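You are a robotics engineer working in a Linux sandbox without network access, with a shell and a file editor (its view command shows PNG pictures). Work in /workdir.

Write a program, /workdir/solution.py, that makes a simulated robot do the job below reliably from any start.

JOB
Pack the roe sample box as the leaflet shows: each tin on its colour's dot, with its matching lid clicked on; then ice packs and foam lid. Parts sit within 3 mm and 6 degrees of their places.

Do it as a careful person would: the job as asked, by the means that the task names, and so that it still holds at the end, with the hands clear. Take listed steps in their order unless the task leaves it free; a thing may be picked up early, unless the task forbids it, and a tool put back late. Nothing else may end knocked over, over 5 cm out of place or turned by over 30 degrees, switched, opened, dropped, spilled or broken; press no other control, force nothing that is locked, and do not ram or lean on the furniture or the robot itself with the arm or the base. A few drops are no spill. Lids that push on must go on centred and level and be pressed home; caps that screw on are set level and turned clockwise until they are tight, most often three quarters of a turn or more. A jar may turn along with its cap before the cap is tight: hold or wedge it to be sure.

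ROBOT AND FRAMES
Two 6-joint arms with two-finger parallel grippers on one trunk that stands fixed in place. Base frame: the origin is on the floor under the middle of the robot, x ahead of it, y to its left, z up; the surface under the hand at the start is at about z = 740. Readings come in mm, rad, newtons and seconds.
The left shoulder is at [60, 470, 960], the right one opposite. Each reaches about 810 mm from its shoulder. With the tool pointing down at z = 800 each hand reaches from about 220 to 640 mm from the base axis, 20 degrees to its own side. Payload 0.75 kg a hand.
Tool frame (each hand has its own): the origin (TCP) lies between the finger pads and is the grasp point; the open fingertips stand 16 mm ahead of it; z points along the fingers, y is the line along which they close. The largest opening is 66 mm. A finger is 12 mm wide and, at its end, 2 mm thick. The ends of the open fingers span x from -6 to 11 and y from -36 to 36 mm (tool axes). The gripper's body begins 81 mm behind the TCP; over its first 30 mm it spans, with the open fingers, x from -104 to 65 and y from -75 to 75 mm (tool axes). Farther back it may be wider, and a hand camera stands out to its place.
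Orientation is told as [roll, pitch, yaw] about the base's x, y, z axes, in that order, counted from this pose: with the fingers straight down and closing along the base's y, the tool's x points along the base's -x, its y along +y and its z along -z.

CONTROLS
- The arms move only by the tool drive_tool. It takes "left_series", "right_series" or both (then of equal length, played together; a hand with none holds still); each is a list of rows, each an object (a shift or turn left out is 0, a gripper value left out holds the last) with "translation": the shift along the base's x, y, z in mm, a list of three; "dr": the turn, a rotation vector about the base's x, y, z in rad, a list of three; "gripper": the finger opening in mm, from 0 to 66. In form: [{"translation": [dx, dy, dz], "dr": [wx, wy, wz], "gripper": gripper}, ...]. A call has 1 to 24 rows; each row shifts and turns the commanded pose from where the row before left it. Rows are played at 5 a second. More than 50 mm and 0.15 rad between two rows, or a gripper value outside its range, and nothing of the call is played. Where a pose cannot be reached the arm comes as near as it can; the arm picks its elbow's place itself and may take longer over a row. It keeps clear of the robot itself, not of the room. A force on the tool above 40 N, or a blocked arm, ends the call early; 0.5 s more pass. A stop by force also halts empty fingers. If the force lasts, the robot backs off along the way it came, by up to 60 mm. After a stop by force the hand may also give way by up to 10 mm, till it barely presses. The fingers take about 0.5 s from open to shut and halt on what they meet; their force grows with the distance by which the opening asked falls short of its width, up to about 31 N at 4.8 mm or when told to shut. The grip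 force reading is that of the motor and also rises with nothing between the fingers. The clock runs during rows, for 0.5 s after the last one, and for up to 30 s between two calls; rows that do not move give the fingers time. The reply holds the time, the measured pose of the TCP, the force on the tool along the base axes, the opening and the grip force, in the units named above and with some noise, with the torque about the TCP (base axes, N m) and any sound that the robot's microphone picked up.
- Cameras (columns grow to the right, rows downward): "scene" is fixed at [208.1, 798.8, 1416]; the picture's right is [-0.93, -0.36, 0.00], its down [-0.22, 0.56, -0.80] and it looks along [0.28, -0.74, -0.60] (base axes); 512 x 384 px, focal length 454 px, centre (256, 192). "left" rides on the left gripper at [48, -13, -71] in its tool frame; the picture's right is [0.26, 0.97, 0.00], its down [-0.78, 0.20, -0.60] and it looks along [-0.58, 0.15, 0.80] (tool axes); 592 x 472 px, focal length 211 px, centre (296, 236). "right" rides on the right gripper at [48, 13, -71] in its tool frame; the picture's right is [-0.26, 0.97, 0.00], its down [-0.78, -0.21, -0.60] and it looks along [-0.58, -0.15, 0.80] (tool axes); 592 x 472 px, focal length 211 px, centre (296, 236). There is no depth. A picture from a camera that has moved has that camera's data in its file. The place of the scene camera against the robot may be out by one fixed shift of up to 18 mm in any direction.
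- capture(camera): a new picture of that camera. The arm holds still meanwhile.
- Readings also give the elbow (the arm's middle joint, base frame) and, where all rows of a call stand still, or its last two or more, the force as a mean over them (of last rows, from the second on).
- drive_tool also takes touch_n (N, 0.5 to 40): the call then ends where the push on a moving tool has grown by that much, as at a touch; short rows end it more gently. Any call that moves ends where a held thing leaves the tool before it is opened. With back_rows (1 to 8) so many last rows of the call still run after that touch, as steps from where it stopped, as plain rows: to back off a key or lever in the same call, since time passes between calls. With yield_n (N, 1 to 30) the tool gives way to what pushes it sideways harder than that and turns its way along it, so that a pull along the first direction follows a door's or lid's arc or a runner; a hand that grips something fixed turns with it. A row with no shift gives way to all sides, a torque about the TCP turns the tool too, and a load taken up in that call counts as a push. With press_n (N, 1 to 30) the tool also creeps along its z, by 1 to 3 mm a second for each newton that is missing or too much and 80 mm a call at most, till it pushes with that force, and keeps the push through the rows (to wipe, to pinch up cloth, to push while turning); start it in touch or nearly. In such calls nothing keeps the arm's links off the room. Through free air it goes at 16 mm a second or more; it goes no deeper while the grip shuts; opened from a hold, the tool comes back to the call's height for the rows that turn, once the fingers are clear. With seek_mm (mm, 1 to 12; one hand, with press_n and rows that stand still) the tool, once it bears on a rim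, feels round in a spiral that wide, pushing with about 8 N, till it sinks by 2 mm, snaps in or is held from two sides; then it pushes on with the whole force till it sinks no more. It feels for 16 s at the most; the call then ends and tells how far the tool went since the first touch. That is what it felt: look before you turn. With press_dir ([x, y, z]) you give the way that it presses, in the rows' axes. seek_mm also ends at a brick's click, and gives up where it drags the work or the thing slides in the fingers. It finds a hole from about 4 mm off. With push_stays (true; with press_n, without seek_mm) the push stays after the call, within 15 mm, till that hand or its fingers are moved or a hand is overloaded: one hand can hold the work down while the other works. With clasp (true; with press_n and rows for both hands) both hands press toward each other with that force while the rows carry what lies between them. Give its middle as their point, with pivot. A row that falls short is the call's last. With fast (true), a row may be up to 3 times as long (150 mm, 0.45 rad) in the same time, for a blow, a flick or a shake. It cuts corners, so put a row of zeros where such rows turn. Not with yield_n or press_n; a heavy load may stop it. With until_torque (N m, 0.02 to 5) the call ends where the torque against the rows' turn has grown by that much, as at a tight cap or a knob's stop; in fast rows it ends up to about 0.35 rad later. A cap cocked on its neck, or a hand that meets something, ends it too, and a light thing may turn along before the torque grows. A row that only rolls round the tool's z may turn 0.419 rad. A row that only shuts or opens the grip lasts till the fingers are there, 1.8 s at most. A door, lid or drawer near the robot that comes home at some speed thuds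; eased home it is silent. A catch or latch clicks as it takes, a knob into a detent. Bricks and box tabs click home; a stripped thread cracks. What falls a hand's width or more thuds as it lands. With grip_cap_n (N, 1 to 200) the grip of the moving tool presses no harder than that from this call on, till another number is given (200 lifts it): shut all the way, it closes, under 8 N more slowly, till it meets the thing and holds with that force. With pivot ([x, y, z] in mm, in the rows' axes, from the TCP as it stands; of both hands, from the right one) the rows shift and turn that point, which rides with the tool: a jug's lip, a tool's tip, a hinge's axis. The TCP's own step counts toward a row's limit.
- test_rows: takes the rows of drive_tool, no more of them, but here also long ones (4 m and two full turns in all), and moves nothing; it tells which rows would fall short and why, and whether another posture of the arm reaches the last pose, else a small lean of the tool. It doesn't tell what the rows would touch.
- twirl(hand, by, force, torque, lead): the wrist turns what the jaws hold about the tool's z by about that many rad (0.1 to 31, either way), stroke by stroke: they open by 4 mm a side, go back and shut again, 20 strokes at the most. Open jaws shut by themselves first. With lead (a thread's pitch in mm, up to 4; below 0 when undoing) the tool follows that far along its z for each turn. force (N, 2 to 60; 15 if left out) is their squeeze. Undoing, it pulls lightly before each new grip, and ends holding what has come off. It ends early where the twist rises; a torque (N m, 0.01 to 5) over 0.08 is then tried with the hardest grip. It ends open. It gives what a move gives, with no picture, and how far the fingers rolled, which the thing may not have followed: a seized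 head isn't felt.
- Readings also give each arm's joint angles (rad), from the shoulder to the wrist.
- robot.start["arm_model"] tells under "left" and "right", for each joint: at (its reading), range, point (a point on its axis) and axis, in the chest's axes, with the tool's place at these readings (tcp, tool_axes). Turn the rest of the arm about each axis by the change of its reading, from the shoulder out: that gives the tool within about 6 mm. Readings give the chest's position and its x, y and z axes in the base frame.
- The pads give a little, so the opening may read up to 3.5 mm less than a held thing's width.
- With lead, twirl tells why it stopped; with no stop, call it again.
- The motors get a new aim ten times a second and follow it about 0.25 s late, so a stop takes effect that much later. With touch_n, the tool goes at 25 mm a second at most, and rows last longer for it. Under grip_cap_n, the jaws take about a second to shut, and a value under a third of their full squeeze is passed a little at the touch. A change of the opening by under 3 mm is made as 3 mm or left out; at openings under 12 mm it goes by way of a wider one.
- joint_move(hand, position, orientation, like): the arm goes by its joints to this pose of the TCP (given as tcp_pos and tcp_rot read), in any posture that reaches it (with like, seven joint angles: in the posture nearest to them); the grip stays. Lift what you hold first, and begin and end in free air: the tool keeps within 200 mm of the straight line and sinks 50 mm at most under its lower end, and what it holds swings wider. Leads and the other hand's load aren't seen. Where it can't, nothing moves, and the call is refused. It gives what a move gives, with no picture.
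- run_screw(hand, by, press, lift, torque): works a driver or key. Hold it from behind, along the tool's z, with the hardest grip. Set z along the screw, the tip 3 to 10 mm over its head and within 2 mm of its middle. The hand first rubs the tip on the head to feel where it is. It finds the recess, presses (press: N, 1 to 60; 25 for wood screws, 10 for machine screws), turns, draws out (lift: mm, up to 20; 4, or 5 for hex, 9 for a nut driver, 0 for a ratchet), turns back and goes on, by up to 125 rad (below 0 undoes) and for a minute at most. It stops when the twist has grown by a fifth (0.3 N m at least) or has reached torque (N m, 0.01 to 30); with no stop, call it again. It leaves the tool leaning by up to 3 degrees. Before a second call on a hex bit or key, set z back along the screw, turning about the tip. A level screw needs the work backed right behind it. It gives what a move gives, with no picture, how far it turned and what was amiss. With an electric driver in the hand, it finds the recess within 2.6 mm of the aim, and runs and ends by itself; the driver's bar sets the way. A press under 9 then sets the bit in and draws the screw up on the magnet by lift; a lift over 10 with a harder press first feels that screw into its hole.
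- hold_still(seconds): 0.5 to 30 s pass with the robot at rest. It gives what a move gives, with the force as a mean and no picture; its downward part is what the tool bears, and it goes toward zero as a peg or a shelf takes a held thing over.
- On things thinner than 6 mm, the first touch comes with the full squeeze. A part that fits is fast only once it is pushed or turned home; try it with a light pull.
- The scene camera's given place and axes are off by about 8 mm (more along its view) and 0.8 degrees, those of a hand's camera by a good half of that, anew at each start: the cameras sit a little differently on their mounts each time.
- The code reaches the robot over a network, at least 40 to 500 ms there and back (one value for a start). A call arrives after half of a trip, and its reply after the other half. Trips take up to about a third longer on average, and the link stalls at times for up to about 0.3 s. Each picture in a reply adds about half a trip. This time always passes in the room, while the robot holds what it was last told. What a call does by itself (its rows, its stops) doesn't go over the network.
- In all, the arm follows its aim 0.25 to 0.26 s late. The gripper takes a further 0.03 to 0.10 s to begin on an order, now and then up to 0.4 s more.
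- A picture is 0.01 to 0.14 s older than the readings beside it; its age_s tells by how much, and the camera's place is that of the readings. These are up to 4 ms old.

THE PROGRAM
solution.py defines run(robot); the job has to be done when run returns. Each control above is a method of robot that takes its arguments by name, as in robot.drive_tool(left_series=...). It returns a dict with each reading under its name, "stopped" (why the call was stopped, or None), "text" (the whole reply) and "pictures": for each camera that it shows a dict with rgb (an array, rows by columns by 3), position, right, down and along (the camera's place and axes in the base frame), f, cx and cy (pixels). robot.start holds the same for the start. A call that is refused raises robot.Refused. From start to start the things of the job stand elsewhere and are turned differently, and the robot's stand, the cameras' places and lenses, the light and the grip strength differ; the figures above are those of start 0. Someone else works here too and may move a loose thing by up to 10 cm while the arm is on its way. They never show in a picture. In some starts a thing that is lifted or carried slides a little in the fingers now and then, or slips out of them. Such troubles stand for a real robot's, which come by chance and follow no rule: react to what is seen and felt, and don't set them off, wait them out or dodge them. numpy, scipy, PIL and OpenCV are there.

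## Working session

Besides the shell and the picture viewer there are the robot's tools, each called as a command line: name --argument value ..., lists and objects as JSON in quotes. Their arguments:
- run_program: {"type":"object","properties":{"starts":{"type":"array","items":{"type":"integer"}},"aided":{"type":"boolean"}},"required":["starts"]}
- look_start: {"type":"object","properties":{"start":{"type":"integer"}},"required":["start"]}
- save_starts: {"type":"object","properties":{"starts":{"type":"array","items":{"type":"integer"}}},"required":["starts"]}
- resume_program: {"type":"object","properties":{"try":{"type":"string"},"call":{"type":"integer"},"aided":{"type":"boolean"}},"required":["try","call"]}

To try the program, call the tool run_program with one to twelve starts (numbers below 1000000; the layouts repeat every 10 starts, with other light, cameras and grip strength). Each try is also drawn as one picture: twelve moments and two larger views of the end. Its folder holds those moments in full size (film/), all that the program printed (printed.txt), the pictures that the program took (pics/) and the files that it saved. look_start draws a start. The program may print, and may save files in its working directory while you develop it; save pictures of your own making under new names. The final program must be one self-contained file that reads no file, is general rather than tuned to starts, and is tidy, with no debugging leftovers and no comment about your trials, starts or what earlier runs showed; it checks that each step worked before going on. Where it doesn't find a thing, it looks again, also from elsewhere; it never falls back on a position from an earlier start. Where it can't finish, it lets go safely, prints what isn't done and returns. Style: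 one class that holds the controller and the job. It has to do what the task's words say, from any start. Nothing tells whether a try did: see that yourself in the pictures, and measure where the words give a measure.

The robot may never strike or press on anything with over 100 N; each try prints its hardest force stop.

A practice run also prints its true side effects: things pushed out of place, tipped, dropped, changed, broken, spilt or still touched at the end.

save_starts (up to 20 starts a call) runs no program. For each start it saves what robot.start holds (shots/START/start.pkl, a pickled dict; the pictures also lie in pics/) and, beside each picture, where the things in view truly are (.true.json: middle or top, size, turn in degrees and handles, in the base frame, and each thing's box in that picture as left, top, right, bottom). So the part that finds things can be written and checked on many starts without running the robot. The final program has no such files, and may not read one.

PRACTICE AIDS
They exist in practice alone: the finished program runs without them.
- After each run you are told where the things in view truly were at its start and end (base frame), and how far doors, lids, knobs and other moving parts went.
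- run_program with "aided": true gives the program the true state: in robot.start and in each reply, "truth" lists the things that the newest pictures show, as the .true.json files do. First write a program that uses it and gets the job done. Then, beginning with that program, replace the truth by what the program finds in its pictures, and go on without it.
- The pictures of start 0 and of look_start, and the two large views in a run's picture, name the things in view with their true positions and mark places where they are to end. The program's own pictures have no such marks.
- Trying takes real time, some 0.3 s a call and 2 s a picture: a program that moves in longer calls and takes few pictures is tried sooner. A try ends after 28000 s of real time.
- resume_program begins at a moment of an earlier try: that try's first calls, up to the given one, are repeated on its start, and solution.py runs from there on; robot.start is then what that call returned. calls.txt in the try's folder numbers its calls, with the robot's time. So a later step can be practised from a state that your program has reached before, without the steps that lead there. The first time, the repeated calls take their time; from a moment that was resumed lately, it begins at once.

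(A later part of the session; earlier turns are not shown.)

```bash
cd /workdir && cat src/b_see.py
```

```text
    # ------------------------------------------------------------------ the arms' geometry

    def links(self, hand, joints):
        """Origin and axes of each link, from the trunk to the tool."""
        point, axes = self.shoulder[hand], np.eye(3)
        frames = [(point, axes)]
        for k, (axis, angle) in enumerate(zip("zyyxyx", joints - np.array([0, 0, np.pi / 2, 0, 0, 0]))):
            if k == 2:
                point = point + axes @ UPPER_ARM
            elif k == 3:
                point = point + FOREARM * axes[:, 0]
            axes = axes @ turn(axis, angle)
            frames.append((point, axes))
        return frames

    def forward(self, hand, joints):
        point, axes = self.links(hand, joints)[-1]
        return pose(point + HAND_LENGTH * axes[:, 0], axes @ FLANGE)

    def joints_for(self, hand, tool):
        """Joint angles, elbow up, for one tool pose or a stack of them."""
        wrist = tool[..., :3, 3] - HAND_LENGTH * tool[..., :3, 2] - self.shoulder[hand]
        upper, kink = np.linalg.norm(UPPER_ARM), np.arctan2(UPPER_ARM[0], UPPER_ARM[2])
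        waist = np.arctan2(wrist[..., 1], wrist[..., 0])
        bend = np.arccos(np.clip(((wrist ** 2).sum(-1) - upper ** 2 - FOREARM ** 2) / (2 * upper * FOREARM), -1, 1))
        lift = (np.arctan2(np.hypot(wrist[..., 0], wrist[..., 1]), wrist[..., 2])
                - np.arctan2(FOREARM * np.sin(bend), upper + FOREARM * np.cos(bend)))
        forearm = Rotation.from_euler("ZY", np.stack([waist, lift + bend - np.pi / 2], -1)).as_matrix()
        m = np.swapaxes(forearm, -1, -2) @ tool[..., :3, :3] @ FLANGE.T
        return np.stack([waist, lift - kink, bend + kink, np.arctan2(m[..., 1, 0], -m[..., 2, 0]),
                         np.arccos(np.clip(m[..., 0, 0], -1, 1)), np.arctan2(m[..., 0, 1], m[..., 0, 2])], -1)

    # ------------------------------------------------------------------ calibration
    # One Kalman filter holds, for each arm, small errors of its links and joints and a local
    # remainder, and also a shift of the box. They explain how the truth differs from the readings.

    def start_calibration(self):
        links = np.tile([3.0, 3.0, 3.0, 0.008, 0.008, 0.008], 7)
        joints = np.outer([0.02, 0.02, 0.025, 0.04, 0.04, 0.04], [1.0, 0.15, 0.15]).ravel()
        self.remainder = np.array([0.7, 0.7, 0.7, 0.002, 0.002, 0.002])
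        arm = np.r_[links, joints, self.remainder]
        self.part = {hand: slice(k * len(arm), (k + 1) * len(arm)) for k, hand in enumerate(HANDS)}
        self.spread = np.diag(np.r_[arm, arm, 40.0, 40.0, 0.2] ** 2)
        self.errors = np.zeros(len(self.spread))
        self.last_sight = {}

    def sensitivity(self, hand, read, point):
        """How each error of the arm shifts and turns what rides on the tool, at a point."""
        joints = self.joints_for(hand, read)
        frames = self.links(hand, joints)

        def free(origin, axes):
            return np.block([[axes, np.cross(axes.T, point - origin).T], [np.zeros((3, 3)), axes]])

        columns = [free(*frame) for frame in frames]
        for frame, axis, angle in zip(frames[1:], (5, 4, 4, 3, 4, 3), joints):
            columns.append(np.outer(free(*frame)[:, axis], [1, np.sin(angle), np.cos(angle)]))
        return np.hstack(columns + [free(read[:3, 3], np.eye(3))])

    def true_pose(self, hand, read):
        return nudge(read, self.sensitivity(hand, read, read[:3, 3]) @ self.errors[self.part[hand]])

    def read_pose(self, hand, true):
        read = true
        for _ in range(4):
            read = nudge(read, between(self.true_pose(hand, read), true))
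        return read

    def tool(self, hand):
        return self.true_pose(hand, self.read[hand])

    def box_pose(self):
        return nudge(self.box_found, np.r_[self.errors[-3:-1], 0, 0, 0, self.errors[-1]])

    def aim_view(self, view):
        """Give a picture its camera's true pose. The local remainder fades as the hand moves on."""
        if view.hand in self.last_sight:
            step = between(self.last_sight[view.hand], view.read)
            keep = np.exp(-(np.linalg.norm(step[:3]) + 200 * np.linalg.norm(step[3:])) / 150)
            local = np.arange(self.part[view.hand].stop - 6, self.part[view.hand].stop)
            self.errors[local] *= keep
            self.spread[local] *= keep
            self.spread[:, local] *= keep
            self.spread[local, local] += (1 - keep ** 2) * self.remainder ** 2
        self.last_sight[view.hand] = view.read
        view.camera = self.true_pose(view.hand, view.read) @ self.mount[view.hand]

    def sight(self, view, kind, guess, reaches, start=None, hidden=None):
        """Fit the box, or a thing that stands level, allowing for the doubt about the camera's pose."""
        effect = np.zeros((6, len(self.errors)))
        effect[:, self.part[view.hand]] = -self.sensitivity(view.hand, view.read, guess[:3, 3])
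        if kind in ("box", "contents"):
            effect[[0, 1, 5], [-3, -2, -1]] = 1
            own = np.array([0.1, 0.1, 0.1, 0.0007, 0.0007, 0.0007]) * (1 if kind == "box" else 7)
        else:
            own = np.array([30, 30, 1.5 if kind == "tin" else 0.6, 0.006, 0.006, 0.3])
        prior = effect @ self.spread @ effect.T + np.diag(own ** 2)
        fit = self.fit(view, kind, guess, prior, reaches, start, hidden)
        fit.effect = effect
        return fit

    def learn(self, view, fit):
        """Take a good fit into the calibration; gives the thing's pose under the new one."""
        seen = inverse(view.camera) @ fit.pose
        gain = self.spread @ fit.effect.T @ np.linalg.inv(fit.prior)
        self.errors += gain @ fit.step
        self.spread -= gain @ (fit.prior - fit.spread) @ gain.T
        view.camera = self.true_pose(view.hand, view.read) @ self.mount[view.hand]
        return view.camera @ seen

    # ------------------------------------------------------------------ pictures

    def make_view(self, hand, picture):
        given = self.camera_pose(picture)
        self.read[hand] = given @ inverse(self.given_mount[hand])
        return Record(hand=hand, rgb=picture["rgb"].astype(np.float32) * self.balance[hand], read=self.read[hand],
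                      opening=self.opening[hand], f=picture["f"], camera=given, backdrop=None,
                      centre=np.array([picture["cx"], picture["cy"]]) - 0.5)

    @staticmethod
    def camera_pose(picture):
        axes = np.array([picture["right"], picture["down"], picture["along"]]).T
        return pose(picture["position"], Rotation.from_matrix(axes).as_matrix())

    @staticmethod
    def project(view, points):
        seen = carry(inverse(view.camera), points)
        return seen[..., :2] / np.maximum(seen[..., 2:], 1.0) * view.f + view.centre

    @staticmethod
    def sample(image, pixels, outside=0):
        pixels = np.clip(pixels, -9, 9999).astype(np.float32).reshape(len(pixels), -1, 2)
        return cv2.remap(image, pixels, None, cv2.INTER_LINEAR, borderMode=cv2.BORDER_CONSTANT, borderValue=outside)

    def from_above(self, view, mask, height, outside=0):
        """A mask of the picture, laid on the grid at a height."""
        return self.sample(mask.astype(np.float32), self.project(view, self.grid + [0, 0, height]), outside)

    @staticmethod
    def colours(view):
        """Masks of the table, of blue plastic and of white foam."""
        red, green, blue = cv2.split(cv2.GaussianBlur(view.rgb, (0, 0), 0.7) + 4)
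        blues = (blue > 1.27 * green) & (blue > 1.5 * red)
        table = (red < 0.8 * green) & (blue > 0.82 * green) & ~blues
        level = (cv2.blur(green * table, (121, 121)) + 1) / (cv2.blur(table.astype(np.float32), (121, 121)) + 0.011)
        pale = (np.minimum(red, blue) > 0.82 * green) & (green > 0.82 * red) & (green > 1.1 * level)
        return table & (green > 0.42 * level), blues, pale

    @staticmethod
    def soften(mask):
        return cv2.GaussianBlur(255 * mask.astype(np.float32), (0, 0), 0.8)

    def colour_of(self, view, kind, place, hidden):
        """The colour of a tin's roe, of a lid or of a dot."""
        height, radius = (0, 10) if kind == "dot" else (SIZE[kind][2], 16)
        points = np.vstack([ring(0, 0, height, share * radius, 24)[:, :3] for share in (0.3, 0.6, 0.8, 1.0)])
        pixels = self.project(view, carry(place, points))
        shown = self.sample(hidden, pixels, 1)[:, 0] == 0
        if shown.sum() < 20:
            return None
        red, green, blue = np.median(self.sample(view.rgb, pixels[shown])[:, 0], 0) + 4
        if red - blue < 0.22 * red:
            return "black"
        return "orange" if green - blue < (0.43 if kind == "tin" else 0.62) * (red - blue) else "yellow"

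    def cover_up(self, view, solids=(), margin=3):
        """Mask of what the fingers and some solids, given as (kind, pose), hide in a picture."""
        mask = np.zeros(view.rgb.shape[:2], np.uint8)
        tool = view.camera @ inverse(self.mount[view.hand])
        for side in (-1, 1):
            top, tip, end, inner = self.project(view, carry(tool, self.finger(side, view.opening)))
            far = [a + 2000 * (b - a) / np.linalg.norm(b - a) for a, b in ((end, inner), (tip, top))]
            cv2.fillPoly(mask, [np.array([tip, end] + far).round().astype(np.int32)], 1)
        for kind, place in solids:
            a, b, height = SIZE[kind]
            foot = ring(0, 0, 0, a, 24)[:, :3] if kind in ROUND else corners(a, b, 0)
            seen = carry(inverse(view.camera) @ place, np.vstack([foot, foot + [0, 0, height]]))
            front, behind = seen[seen[:, 2] >= 5], seen[seen[:, 2] < 5]
            if len(front):
                share = (front[:, None, 2:] - 5) / (front[:, None, 2:] - behind[None, :, 2:])
                cuts = (front[:, None] + share * (behind[None] - front[:, None])).reshape(-1, 3)
                seen = np.vstack([front, cuts])
                pixels = seen[:, :2] / seen[:, 2:] * view.f + view.centre
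                cv2.fillConvexPoly(mask, cv2.convexHull(pixels.round().astype(np.int32)), 1)
        return cv2.dilate(mask, np.ones((2 * margin + 1,) * 2, np.uint8))

    # ------------------------------------------------------------------ outlines and their fit

    @staticmethod
    def finger(side, opening):
        """Four points on a finger's outline: outer edge, both ends of the tip, inner edge."""
        points = np.array([[13.3, 18.6, -24.0], [4.8, 2.46, 16.0], [-4.8, 0.07, 15.75], [-22.5, 4.87, -34.0]])
        return (points + [0, opening / 2, 0]) * [1, side, 1]

    def outline(self, kind, eye, fine):
        """The edges of a thing that show from a point, in its own frame: its contour, or its sharpest ones."""
        if kind == "fingers":
            edges = []
            for side in (-1, 1):
                top, tip, end, inner = self.finger(side, WIDE)
                edges += [line(top, tip, 20, 3, way=side), line(tip - [0, 2.32 * side, 0], end, 8, 2, way=side),
                          line(end, inner, 20, 3, way=side)]
            return np.vstack(edges)
        if kind == "contents":
            tops = {tuple(step.seat[:2, 3]): step for step in self.steps if step.done and step.kind in ROUND}
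            return np.vstack([ring(*carry(step.seat, [0, 0, SIZE[step.kind][2]]), MARK[step.kind], thin=step.kind == "lid")
                              for step in tops.values()])
        if kind.endswith(" top"):
            edges = self.outline(kind[:-4], eye, fine)
            return edges[edges[:, 2] > SIZE[kind[:-4]][2] - 12.5]
        a, b, height = SIZE[kind]
        if kind in ROUND:
            return self.round_outline(kind, eye, fine)
        if kind == "pack":
            return self.block_outline(a, b, 0, height, eye, 2, (30, 14))
        if kind == "cover":
            return self.block_outline(a, b, 10, height, eye, 22, (60, 32))
        return self.box_outline(eye)

    @staticmethod
    def round_outline(kind, eye, fine):
        radius, _, height = SIZE[kind]
        top, foot = ring(0, 0, height, radius - 0.3, 72), ring(0, 0, 1.5 if kind == "tin" else 0.3, radius - 0.2, 72)
        facing = (top[:, :2] * (eye[:2] - top[:, :2])).sum(1) > 0
        above = eye[2] > height / 2
        near, far = (top, foot) if above else (foot, top)
        edges = [far[facing]]
        if 0 < eye[2] < height:
            edges.append(near[facing])
        else:
            if fine:
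                edges.append(ring(0, 0, height * above, (MARK if above else UNDERSIDE)[kind], 72, kind == "lid" and above))
            if kind == "lid" or not fine:
                edges.append(near[~facing])
        away = np.hypot(*eye[:2])
        if kind == "tin" and abs(eye[2] - height / 2) < 0.45 * away:
            edges += [ring(0, 0, level, radius, 72)[top[:, :2] @ eye[:2] > 0.4 * radius * away] for level in LABEL]
        for side in (-1, 1) if away > 1.3 * radius else ():
            x, y, _ = (radius - 0.2) * turn("z", np.arctan2(eye[1], eye[0]) + side * np.arccos(radius / away))[:, 0]
            edges.append(line((x, y, 0), (x, y, height), int(height / 4), 2, side))
        return np.vstack(edges)

    @staticmethod
    def block_outline(a, b, low, high, eye, inset, counts):
        top, foot = corners(a, b, high), corners(a, b, low)
        facing = [eye[1] > b, eye[0] < -a, eye[1] < -b, eye[0] > a]
        edges = []
        for k in range(4):
            level = foot if facing[k] else top
            edges.append(line(level[k], level[(k + 1) % 4], counts[k % 2], inset))
            if facing[k] != facing[k - 1] and inset < 5:
                edges.append(line(foot[k], top[k], 12, inset, way=-1 if facing[k] else 1))
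        return np.vstack(edges)

    def box_outline(self, eye):
        a, b, height = SIZE["box"]

        def through(edges, level):
            share = (level - edges[:, 2:3]) / (eye[2] - edges[:, 2:3])
            return edges[:, :2] + share * (eye[:2] - edges[:, :2])

        inside = []
        for x, y in POCKETS:
            dot = ring(x, y, BOX_FLOOR + 0.7, DOT_RADIUS, 36)
            inside.append(dot[np.hypot(*(through(dot, BOX_DECK) - [x, y]).T) < POCKET_RADIUS - 2])
            inside.append(ring(x, y, BOX_DECK, POCKET_RADIUS))
        for x in SLOTS:
            rim = corners(*SLOT_SIZE, BOX_DECK) + [x, 0, 0]
            inside += [line(rim[k - 1], rim[k], 6 if k % 2 else 24, 3) for k in range(4)]
        inside = np.vstack(inside)
        inside = inside[(abs(through(inside, height)) < [a - BOX_WALL - 2, b - BOX_WALL - 2]).all(1)]
        edges = [inside]
        for axes, half, other in [(turn("z", k * np.pi / 2), *((b, a) if k % 2 else (a, b))) for k in range(4)]:
            for outward, middle in ((1, half - BOX_ROUNDING), (-1, half - BOX_WALL + BOX_ROUNDING)):
                across, above = outward * (eye @ axes[:, 0] - middle), eye[2] - height + BOX_ROUNDING
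                if across < -5:
                    slant = BOX_ROUNDING / np.hypot(across, above)
                    x, z = middle + outward * above * slant, height - BOX_ROUNDING - across * slant
                    edges.append(line(axes @ (x, -other, z), axes @ (x, other, z), int(other / (3 if outward > 0 else 6)), 28))
        return np.vstack(edges)

    def find_edges(self, image, pixels, normals, thin, reach):
        """Offset and strength of the best edge across each point. In a mask, only edges that rise outward."""
        offsets = np.arange(-reach - 2, reach + 2.01, 0.5)
        profile = self.sample(image, pixels[:, None] + offsets[:, None] * normals[:, None])
        slope = profile[:, 4:-2] - profile[:, 2:-4]
        if slope.ndim == 3:
            grey = profile.sum(2) / 2
            sides = grey[:, 3:-3] - np.array([grey[:, :-6], grey[:, 6:]])
            stroke = np.sqrt(np.maximum(sides[0] * sides[1], 0))
            slope = np.where(thin[:, None], stroke, np.linalg.norm(slope, axis=2))
        offsets, inner = offsets[4:-4], slope[:, 1:-1]
        peaks = (inner >= slope[:, :-2]) & (inner > slope[:, 2:])
        best = np.argmax(np.sqrt(np.maximum(inner, 0)) * peaks * np.exp(-0.5 * (offsets / reach) ** 2), 1)
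        rows = np.arange(len(pixels))
        before, peak, after = (slope[rows, best + k] for k in range(3))
        shift = np.clip(0.5 * (before - after) / np.minimum(before - 2 * peak + after, -1e-6), -1, 1)
        return offsets[best] + 0.5 * shift, peak * peaks[rows, best]

    def fit(self, view, kind, guess, prior, reaches, start=None, hidden=None):
        """Fit a thing's outline to a picture's edges, from coarse to fine.

        The search begins at start, or at the guess; prior is the covariance of the step from the guess.
        Wide searches go by a mask that is low on the thing: by an ice pack's blue, or by view.backdrop if there is one.
        """
        hidden = self.cover_up(view) if hidden is None else hidden
        backdrop = self.soften(~self.colours(view)[1]) if kind.startswith("pack") else view.backdrop
        weight = np.linalg.inv(prior)
        step = between(guess, guess if start is None else start)
        result = Record(prior=prior, spread=prior, share=0.0, count=0, shown=0.0)
        for reach in reaches:
            place = nudge(guess, step)
            coarse = backdrop is not None and reach > 2
            edges = self.outline(kind, carry(inverse(place), view.camera[:3, 3]), not coarse)
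            points = carry(place, edges[:, :3])
            pixels = self.project(view, points)
            along = self.project(view, points + 0.1 * edges[:, 3:6] @ place[:3, :3].T) - pixels
            normals = np.c_[-along[:, 1], along[:, 0]] / (np.linalg.norm(along, axis=1, keepdims=True) + 1e-9)
            shown = ((pixels > reach + 2) & (pixels < np.array(hidden.shape[::-1]) - reach - 3)).all(1)
            shown &= (self.sample(hidden, pixels, 1)[:, 0] == 0) & (carry(inverse(view.camera), points)[:, 2] > 15)
            if shown.sum() < 12:
                result.share, result.count = 0.0, 0
                break
            points, pixels, normals = points[shown], pixels[shown], normals[shown]
            offsets, strength = self.find_edges(backdrop if coarse else view.rgb, pixels, normals, edges[shown, 6], reach)
            strong = strength > 8
            slopes = np.stack([((self.project(view, points + move) - pixels) * normals).sum(1) / size
                               for move, size in [(0.01 * e, 0.01) for e in np.eye(3)]
                               + [(1e-4 * np.cross(e, points - place[:3, 3]), 1e-4) for e in np.eye(3)]], 1)
            change, noise = np.zeros(6), max(0.6, 0.35 * reach)
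            for scale in (reach, reach / 2, reach / 4, reach / 4, reach / 6, reach / 6):
                trust = strong / (1 + ((offsets - slopes @ change) / max(scale, 0.4)) ** 2) ** 2 / noise ** 2
                spread = np.linalg.inv(slopes.T * trust @ slopes + weight)
                change = spread @ (slopes.T * trust @ offsets - weight @ step)
            step = step + change
            good = strong & (abs(offsets - slopes @ change) < 0.6)
            result.spread, result.share, result.count, result.shown = spread, good.mean(), good.sum(), shown.mean()
        result.step, result.pose, result.surprise = step, nudge(guess, step), np.sqrt(step @ weight @ step)
        return result

    # ------------------------------------------------------------------ finding things

    def calibrate_camera(self, hand, views):
        """White balance, and the camera's true place on the hand, by the open fingers' outline."""
        pixels = np.vstack([view.rgb[::4, ::4].reshape(-1, 3) for view in views])
        pixels = pixels[pixels.max(1) < 250]
        white = np.median(pixels[pixels.min(1) > np.percentile(pixels.min(1), 96)], 0)
        gain = (white.mean() / white).astype(np.float32)
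        self.balance[hand] = self.balance[hand] * gain
        for view in views:
            view.rgb = view.rgb * gain
        stack = np.stack([view.rgb for view in views])
        bright = np.sort(stack.max(3), 0)[-2]
        blend = Record(**{**vars(views[0]), "camera": self.given_mount[hand], "rgb": stack.mean(0),
                          "backdrop": cv2.GaussianBlur(4 * np.clip(bright, 60, 100), (0, 0), 1.0)})
        about_camera = np.eye(6)
        about_camera[:3, 3:] = np.cross(np.eye(3), -blend.camera[:3, 3]).T
        prior = about_camera @ np.diag(np.r_[[8.0] * 3, [0.006] * 3] ** 2) @ about_camera.T
        fit = self.fit(blend, "fingers", np.eye(4), prior, (45, 30, 15, 8, 4, 2, 2), hidden=0 * bright.astype(np.uint8))
        self.mount[hand] = inverse(fit.pose) @ self.given_mount[hand]
        return fit.share > 0.6

    def disc(self, inner, outer):
        steps = np.arange(-int(outer / CELL) - 1, int(outer / CELL) + 2) * CELL
        radius = np.hypot(*np.meshgrid(steps, steps))
        kernel = ((radius >= inner) & (radius <= outer)).astype(np.float32)
        return kernel / kernel.sum()

    def spot_box(self, view):
        """The box's rough pose by its six dots, and how clearly they show (0 to 6)."""
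        high, low = view.rgb.max(2) + 4, view.rgb.min(2) + 4
        pale = (low > 0.72 * high) & (low > 0.4 * np.percentile(low, 98))
        shown = self.cover_up(view) == 0
        dotted = ~pale & shown & (view.rgb[..., 0] > 0.7 * view.rgb[..., 1])
        dots = (cv2.filter2D(self.from_above(view, dotted, TABLE + BOX_FLOOR), -1, self.disc(0, 13))
                * cv2.filter2D(self.from_above(view, pale, TABLE + BOX_FLOOR), -1, self.disc(21, 38)) ** 2)
        dots = cv2.GaussianBlur(dots, (0, 0), 1.0)
        best = (0.0, np.eye(4))
        for angle in np.radians(np.arange(-135, -44, 2)):
            shifts = (np.array(POCKETS) @ turn("z", angle)[:2, :2].T / CELL).round().astype(int)
            score = sum(np.roll(dots, tuple(-shift), (0, 1)) for shift in shifts)
            cell = np.unravel_index(score.argmax(), score.shape)
            if score[cell] > best[0]:
                best = (score[cell], pose(self.grid[cell] + [0, 0, TABLE], turn("z", angle)))
        return best

    def sight_box(self, view, start=None):
        """Calibrate the arm by the box and by the tins in it. Gives whether enough of them showed."""
        hand = self.carried(view)
        marks, seen = [("box", hand + self.packed())], False
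        if any(step.done and step.kind in ROUND for step in self.steps):
            marks.insert(0, ("contents", hand + [solid for solid in self.packed() if solid[0] not in ROUND]))
        for kind, solids in marks:
            hidden = self.cover_up(view, solids)
            fits = [self.sight(view, kind, self.box_pose(), reaches, start, hidden)
                    for reaches in ((10, 7, 4, 3, 2, 1.5), (4, 2, 1.5))]
            fit = max(fits, key=lambda one: one.count)
            if fit.count >= (20 if self.steps else 50) and fit.share > 0.5 and fit.surprise < 8:
                self.learn(view, fit)
                seen = True
        return seen

    def loosen_box(self):
        """The box has some play between its stops: a touch may have shifted it."""
        self.spread[-3:, -3:] += np.diag([2.0, 2.0, 0.012]) ** 2
```

```bash
cd /workdir && cat src/b_things.py src/c_move.py
```

```text
    def prepare(self, view):
        """Sort a picture's pixels: by colour, and by what the hand and the box hide."""
        view.masks = self.colours(view)
        view.hidden = self.cover_up(view, self.carried(view))
        view.boxed = self.cover_up(view, self.carried(view) + [("box", self.box_pose())])

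    def sight_standing(self, view, kind, guess, search):
        """Fit a thing that stands on the table, within so many mm of a guess."""
        table, blue, pale = view.masks
        view.backdrop = self.soften(~pale if kind == "cover" else table | blue | (view.boxed > 0))
        span = np.clip(search / self.range_to(view, guess) * view.f / 100, 4, 24)
        rough = self.sight(view, kind, guess, (round(span), round(span * 0.7), 3), hidden=view.boxed).pose
        view.backdrop = None
        eye, middle = carry(inverse(self.box_pose()), [view.camera[:3, 3], guess[:3, 3]])[:, :2]
        before_box = (np.minimum(abs(middle), eye * np.sign(middle)) > SIZE["box"][:2]).any()
        hidden = view.hidden if before_box else view.boxed
        fit = max((self.sight(view, kind, guess, reaches, start, hidden)
                   for start, reaches in ((rough, (2, 1.5)), (rough, (5, 3, 2, 1.5)), (guess, (4, 2, 1.5)))),
                  key=lambda one: one.count * (one.surprise < 6))
        fit.kind, fit.colour = kind, self.colour_of(view, kind, fit.pose, hidden) if kind in ROUND else None
        least = 0.2 if kind == "cover" else 0.4
        fit.sound = fit.share > (0.5 if kind == "tin" else 0.62) and fit.shown > least and fit.surprise < 6
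        return fit

    def sight_thing(self, view, kind, guess, search=6.0):
        """The same, but what is taken for a tin may turn out to be a lid that stands farther off."""
        fits = [self.sight_standing(view, kind, guess, search)]
        if kind == "tin":
            ray = carry(fits[0].pose, [0, 0, SIZE["tin"][2]]) - view.camera[:3, 3]
            shift = ray * (SIZE["lid"][2] - SIZE["tin"][2]) / ray[2]
            fits.append(self.sight_standing(view, "lid", upright(pose(shift) @ fits[0].pose, TABLE), search))
        return max(fits, key=lambda one: one.sound * one.share)

    def below(self, view, slant):
        """The cells of the grid that a camera sees steeply."""
        eye = view.camera[:3, 3]
        return np.linalg.norm(self.grid[..., :2] - eye[:2], axis=2) < slant * (eye[2] - TABLE)

    def spot_table(self, views):
        """The part of the grid that is surely table: what most steep views agree on, and all between."""
        ayes, votes = np.zeros((2, *self.bare.shape))
        for view in views:
            shown = self.below(view, 0.9) & (self.from_above(view, view.boxed == 0, TABLE) > 0.5)
            ayes += shown & (self.from_above(view, view.masks[0], TABLE) > 0.5)
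            votes += shown
        agreed = ((ayes >= 2) & (ayes > 0.7 * votes)).astype(np.uint8)
        agreed = cv2.morphologyEx(agreed, cv2.MORPH_OPEN, np.ones((9, 9))) | self.footprint("box", self.box_pose(), 40)
        labels = cv2.connectedComponents(agreed)[1]
        largest = labels == 1 + np.bincount(labels.ravel())[1:].argmax()
        return cv2.fillConvexPoly(0 * agreed, cv2.convexHull(cv2.findNonZero(largest.astype(np.uint8))), 1) > 0

    def spot_things(self, view):
        """The tins, lids and ice packs that stand on the table in a picture."""
        table, blue, _ = view.masks
        shown = view.boxed == 0
        steep = self.below(view, 1.6)
        solid, guesses = ~table & ~blue & shown, []
        for kind in ROUND:
            radius, _, height = SIZE[kind]
            foot = np.minimum(*(self.from_above(view, solid | ~shown, TABLE + z, 1) for z in (height / 2, height)))
            around = np.maximum(*(self.from_above(view, ~solid & shown, TABLE + z) for z in (0, height)))
            filled = cv2.filter2D(foot, -1, self.disc(0, radius - 1))
            score = filled + cv2.filter2D(around, -1, self.disc(radius + 1, radius + 7))
            top = cv2.filter2D(self.from_above(view, solid, TABLE + height), -1, self.disc(0, radius))
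            score *= (filled > 0.8) & (top > 0.7) & steep
            for cell in np.argwhere((score > 1.3) & (score == cv2.dilate(score, np.ones((17, 17))))):
                guesses.append((kind, pose(self.grid[tuple(cell)] + [0, 0, TABLE])))
        foot = (self.from_above(view, blue & shown, TABLE + SIZE["pack"][2])
                * self.from_above(view, blue | ~shown, TABLE + 10, 1) > 0.5) & steep
        count, labels = cv2.connectedComponents(cv2.morphologyEx(foot.astype(np.uint8), cv2.MORPH_CLOSE, np.ones((3, 3))))
        for label in range(1, count):
            middle, sides, angle = cv2.minAreaRect(self.grid[labels == label][:, :2].astype(np.float32))
            if 95 < max(sides) < 150 and 10 < min(sides) < 45:
                guesses.append(("pack", pose([*middle, TABLE], turn("z", np.radians(angle + 90 * (sides[1] > sides[0]))))))
        found = []
        for fit in sorted((self.sight_thing(view, *guess) for guess in guesses), key=lambda one: -one.share):
            whole = fit.shown > 0.6 or fit.kind == "pack"
            if fit.sound and whole and all(distance(fit.pose, other.pose) > 28 for other in found):
                found.append(fit)
        return found

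    def take_stock(self, view):
        """Bring the list of things on the table up to date with a picture."""
        self.prepare(view)
        table, _, pale = (mask & (view.boxed == 0) for mask in view.masks)
        self.bare |= self.from_above(view, table, TABLE) > 0.5
        self.pale |= self.from_above(view, pale, TABLE + SIZE["cover"][2]) > 0.5
        for thing in self.things:
            middle = ring(0, 0, SIZE[thing.kind][2] / 2, 8, 12)[:, :3]
            if (self.sample(table.astype(np.float32), self.project(view, carry(thing.pose, middle))) > 0.5).all():
                thing.doubt += 1 / self.range_to(view, thing.pose) ** 2
        for fit in self.spot_things(view):
            self.enter(view, fit)
        self.things = [thing for thing in self.things if thing.doubt < 0.3 * thing.weight]

    def enter(self, view, fit):
        """Add a sighting to the list. Records that stand on the same spot are one thing."""
        same = [thing for thing in self.things if thing.kind != "cover"
                and distance(thing.pose, fit.pose) < (42 if (thing.kind in ROUND) == (fit.kind in ROUND) else 28)]
        if not same:
            same = [Record(votes=Counter(), weight=0.0, doubt=0.0)]
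            self.things += same
        thing, *others = sorted(same, key=lambda one: -one.weight)
        for other in others:
            thing.votes += other.votes
            self.forget(other)
        self.note(thing, view, fit)

    def stand(self, thing, place):
        """List a thing that has come to stand on the table."""
        self.bare &= ~self.footprint(thing.kind, upright(place, TABLE))
        self.things.append(Record(kind=thing.kind, colour=thing.colour, pose=upright(place, TABLE), weight=0.05, doubt=0.0,
                                  votes=Counter({(thing.kind, thing.colour): 0.1})))

    def forget(self, thing):
        self.things = [other for other in self.things if other is not thing]

    @staticmethod
    def range_to(view, place):
        return np.linalg.norm(view.camera[:3, 3] - place[:3, 3]) / 100

    def note(self, thing, view, fit):
        """Take a sighting into a thing's record: a near one counts for more, and so does a late one."""
        weight = 2 * fit.share ** 4 * (fit.shown / self.range_to(view, fit.pose)) ** 2
        thing.votes[fit.kind, fit.colour] += weight
        thing.kind, thing.colour = thing.votes.most_common(1)[0][0]
        if thing.kind == fit.kind and (weight > 0.6 * thing.weight or thing.votes[fit.kind, fit.colour] == weight):
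            thing.pose, thing.weight = upright(fit.pose, TABLE), min(weight, 0.1)
        thing.doubt = 0.0

    def sight_held(self, view):
        """Measure how the held thing sits in the fingers, where it may have slid. Gives whether it was found."""
        held, tool = self.held, view.camera @ inverse(self.mount[view.hand])
        axes, best = np.kron(np.eye(2), tool[:3, :3]), Record(share=0.0, count=0)
        for slide, reaches in ((1, (4, 2, 1.5)), (2, (10, 6, 4, 2, 1.5)), (4, (24, 16, 8, 4, 2, 1.5))):
            prior = axes @ np.diag(np.square([1.5 * slide, 0.6, 1.5 * slide, 0.012, 0.04 * slide, 0.012])) @ axes.T
            fit = self.fit(view, held.kind, tool @ held.pose, prior, reaches)
            if fit.count > 1.2 * best.count:
                best = fit
        if best.share > 0.5:
            held.pose = inverse(tool) @ best.pose
        return best.share > 0.5

    def sight_seated(self, view, step):
        """Measure where a thing has come to rest in the box, by its top. Gives its pose in the box, or None."""
        guess = self.box_pose() @ step.seat
        prior = np.diag(np.square([3, 3, 4, 0.08, 0.08, 0.001 if step.kind in ROUND else 0.03]))
        fits = [self.fit(view, step.kind + " top", guess, prior, reaches, raised(guess, height))
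                for height in (0, step.gate / 2, step.gate) for reaches in ((3, 2, 1.5), (8, 4, 2, 1.5))]
        fit = max(fits, key=lambda one: one.count)
        return inverse(self.box_pose()) @ fit.pose if fit.share > 0.6 and fit.count > 24 else None

    def packed(self):
        """What is in the box, as a list of solids."""
        return [(step.kind, self.box_pose() @ step.found) for step in self.steps if step.found is not None]

    def known(self, without=None):
        """What is in the box and on the table, as a list of solids."""
        return self.packed() + [(thing.kind, thing.pose) for thing in self.things if thing is not without]

    def carried(self, view):
        """What the hand holds in a picture, as a list of solids."""
        if self.held is None or self.held.hand != view.hand:
            return []
        return [(self.held.kind, view.camera @ inverse(self.mount[view.hand]) @ self.held.pose)]

    def spot_cover(self, views):
        """Find the foam lid as a pale oblong on the table, and the leaflet as what else is pale behind the box."""
        pale = self.pale & ~self.bare
        signs = pale - 1.5 * self.bare.astype(np.float32)
        steps = np.arange(-84, 85) * CELL
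        best = (0.0, None)
        for angle in np.radians(np.arange(0, 180, 3)):
            along, across = abs(np.tensordot(turn("z", -angle)[:2, :2], np.meshgrid(steps, steps, indexing="ij"), 1))
            outside = np.maximum(along - SIZE["cover"][0], across - SIZE["cover"][1])
            inner, border = (outside < -4).astype(np.float32), ((outside > 4) & (outside < 20)).astype(np.float32)
            score = cv2.filter2D(signs, -1, inner / inner.sum() - 0.5 * border / border.sum(), borderType=cv2.BORDER_CONSTANT)
            cell = np.unravel_index(score.argmax(), score.shape)
            if score[cell] > best[0]:
                best = (score[cell], pose(self.grid[cell] + [0, 0, TABLE], turn("z", angle)))
        self.things = [thing for thing in self.things if thing.kind != "cover"]
        if best[0] > 0.8:
            cover = Record(kind="cover", colour=None, pose=best[1], votes=Counter(), weight=0.01, doubt=0.0)
            self.things.append(cover)
            pale &= ~self.footprint("cover", cover.pose, 40)
            for view in views:
                fit = self.sight_thing(view, "cover", best[1], 15)
                if fit.sound and fit.shown > 0.6:
                    self.note(cover, view, fit)
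        pale &= self.grid[..., 0] > self.box_pose()[0, 3] + SIZE["box"][1] + 30
        sheet = cv2.morphologyEx(pale.astype(np.uint8), cv2.MORPH_CLOSE, np.ones((9, 9)))
        sheet = cv2.morphologyEx(sheet, cv2.MORPH_OPEN, np.ones((25, 25)))
        self.leaflet = np.minimum(LEAFLET_SLOPE * CELL * cv2.distanceTransform(sheet, cv2.DIST_L2, 3), LEAFLET_HEIGHT)

    def footprint(self, kind, place, margin=0.0):
        """The cells of the grid under a thing."""
        along, across = np.moveaxis(abs((self.grid - place[:3, 3]) @ place[:3, :2]), -1, 0)
        a, b, _ = SIZE[kind]
        return np.hypot(along, across) < a + margin if kind in ROUND else (along < a + margin) & (across < b + margin)

    # ------------------------------------------------------------------ moving

    def keep_readings(self, reply):
        self.reply = reply
        self.snaps += "snap" in reply["text"]
        for hand in HANDS:
            turned = Rotation.from_euler("xyz", reply[hand + "_tcp_rot"]).as_matrix()
            self.read[hand] = pose(reply[hand + "_tcp_pos"], turned) @ TOOL_DOWN
            self.opening[hand] = reply[hand + "_opening"]

    def play(self, hand, rows, **options):
        """Play rows, in as many calls as they need. Gives the reason for a stop, or None."""
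        for first in range(0, len(rows), 24):
            self.keep_readings(self.robot.drive_tool(**{hand + "_series": rows[first:first + 24]}, **options))
            if self.reply["stopped"]:
                self.slack[hand] = np.zeros(6)
                break
        if self.slipped():
            raise RuntimeError("it slipped out of the fingers")
        return self.reply["stopped"]

    def slipped(self):
        return self.held is not None and self.opening[self.held.hand] < GRASP[self.held.kind][1] - 6

    def follow(self, hand, path, rest=0, **options):
        """Lead the tool through true poses, taking up the slack of each joint that turns back."""
        before, taken = self.read[hand], self.slack[hand]
        joints, rows = self.joints_for(hand, before), []
        for goal in path:
            ahead = self.joints_for(hand, self.read_pose(hand, goal))
            self.slack[hand] = np.clip(self.slack[hand] + 3 * (ahead - joints), -SLACK, SLACK)
            aim = self.forward(hand, ahead + self.slack[hand] - taken)
            step = between(before, aim)
            count = int(max(np.linalg.norm(step[:3]) / 45, np.linalg.norm(step[3:]) / 0.14)) + 1
            rows += [{"translation": (step[:3] / count).tolist(), "dr": (step[3:] / count).tolist()}] * count
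            joints, before = ahead, aim
        return self.play(hand, rows + [{}] * rest, **options)

    def straight(self, start, end, stride):
        step = between(start, end)
        count = int(max(np.linalg.norm(step[:3]), 300 * np.linalg.norm(step[3:])) / stride) + 1
        return [nudge(start, step * k / count) for k in range(1, count + 1)]

    def swing(self, hand, start, end, stride=35):
        """A path round the shoulder's axis, on which the wrist doesn't wind up."""
        def polar(tool):
            x, y, _ = tool[:3, 3] - self.shoulder[hand]
            bearing = np.arctan2(y, x)
            twist = wrap(np.arctan2(-tool[0, 1], tool[1, 1]) - bearing)
            rest = Rotation.from_matrix(turn("z", -bearing - twist) @ tool[:3, :3] @ TOOL_DOWN[:3, :3]).as_rotvec()
            return np.r_[np.hypot(x, y), tool[2, 3], bearing, twist, rest]

        first, last = polar(start), polar(end)
        scale = np.r_[1, 1, max(first[0], last[0]), [280] * 4]
        path = []
        for radius, z, bearing, twist, *rest in np.linspace(first, last, int(np.linalg.norm((last - first) * scale) / stride) + 2)[1:]:
            x, y, _ = self.shoulder[hand] + radius * turn("z", bearing)[:, 0]
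            path.append(pose([x, y, z], turn("z", bearing + twist) @ Rotation.from_rotvec(rest).as_matrix()) @ TOOL_DOWN)
        return path

    def detour(self, hand, path):
        """The path, bent up and toward the robot if it comes near the leaflet."""
        points, solids = self.gripper_points(self.opening[hand]), [PLINTH]
        if self.held and self.held.hand == hand:
            points = np.vstack([points, carry(self.held.pose, self.rim(self.held.kind))])
        bulge = abs(np.sin(np.linspace(0, np.pi, len(path) + 1)))[1:] ** 0.7
        paths = [np.array([pose([-back * b, 0, back * b / 2]) @ tool for b, tool in zip(bulge, path)]) for back in (0, 40, 80)]

        def risk(tools):
            gaps = self.clearance(np.vstack([carry(tool, points) for tool in tools]), solids).reshape(len(tools), -1).min(1)
            return (np.maximum(20 - gaps, 0) ** 2).sum() + 400 * np.isinf(self.strain(hand, tools)).sum()

        return list(min(paths, key=risk))

    def glide(self, hand, goal, stride=12, **options):
        return self.follow(hand, self.straight(self.tool(hand), goal, stride), **options)

    def lower(self, hand, goal):
        """Bring the fingers over a pose and then down to it, by the readings. Gives whether they got there."""
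        for _ in range(12):
            miss = between(self.tool(hand), goal)[:3]
            aside = np.hypot(*miss[:2])
            if aside < 2.8 and miss[2] > -1.5:
                return True
            down = 0 if aside > 4 else np.clip(miss[2], -10, 0)
            if self.push(hand) > 16 or self.creep(hand, [*miss[:2], down]):
                break
        return False

    def push(self, hand):
        """How hard the tool bears down, the joints' friction included."""
        return self.reply[hand + "_wrist_force"][2]

    def grip(self, hand, opening, **options):
        self.play(hand, [{"gripper": float(opening)}, {}], **options)

    def capture(self, hand):
        return self.make_view(hand, self.robot.capture(camera=hand)["pictures"][hand])

    def look(self, hand):
        view = self.capture(hand)
        self.aim_view(view)
        return view

    def creep(self, hand, shift, **options):
        """A short straight step. It has no turn in it, for the wrist follows small turns badly."""
        read = self.read[hand]
        change = self.joints_for(hand, pose(shift) @ read) - self.joints_for(hand, read)
        self.slack[hand] = np.clip(self.slack[hand] + change, -SLACK, SLACK)
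        count = int(np.linalg.norm(shift) / 6) + 1
        return self.play(hand, [{"translation": (np.array(shift) / count).tolist()}] * count, **options)

    def bearing(self, hand, point):
        return np.arctan2(*(point[:2] - self.shoulder[hand][:2])[::-1])

    @staticmethod
    def fingertip(tool):
        """The point with which the closed fingertips bear on something level."""
        return carry(tool, [0 if abs(tool[2, 0]) < 0.1 else -np.copysign(4.8, tool[2, 0]), 0, TIP])

    def lowest(self, tool):
        """Height of the lowest point of the fingers and of what they hold."""
        points = np.array([[0.0, 0.0, TIP]])
        if self.held:
            a, b, height = SIZE[self.held.kind]
            points = np.vstack([points] + [carry(self.held.pose, corners(a, b, z)) for z in (0, height)])
        return carry(tool, points)[:, 2].min()

    def travel(self, hand, goal):
        """Go up, across and down to a pose, with the other arm out of the way."""
        for other in set(HANDS) - {hand} - self.parked:
            self.park(other)
        self.parked.discard(hand)
        self.cross(hand, goal)

    def cross(self, hand, goal):
        start = self.tool(hand)
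        level = CLEAR + (SIZE["cover"][2] if any(kind == "cover" for kind, _ in self.packed()) else 0)
        first, last = (raised(tool, max(level - self.lowest(tool), 0)) for tool in (start, goal))
        if np.linalg.norm(between(start, goal) * [1, 1, 0, 100, 100, 100]) < 15:
            first = last = start if start[2, 3] > goal[2, 3] else goal
        rise = self.straight(start, first, 20)
        stop = self.follow(hand, rise + rise[-1:] + self.detour(hand, self.swing(hand, first, last)), rest=1)
        if not stop and last[2, 3] > goal[2, 3] + 1:
            stop = self.glide(hand, goal, rest=1)
        if stop:
            raise RuntimeError(f"the {hand} arm was stopped: {stop}")

    def park(self, hand):
        self.cross(hand, pointing([*(self.shoulder[hand][:2] + [290, 0]), TABLE + 240], 0, 0))
        self.parked.add(hand)

    def push_direction(self, hand):
        """The way to shift the aim so that the soft arm pushes straight down, in mm for each newton."""
        tip = carry(self.read[hand], [0, 0, TIP])
        frames = self.links(hand, self.joints_for(hand, self.read[hand]))[1:]
        levers = np.array([np.cross(axes[:, k], tip - origin) for (origin, axes), k in zip(frames, (2, 1, 1, 0, 1, 0))])
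        return -levers.T @ (levers[:, 2] / STIFFNESS) / 1000
```

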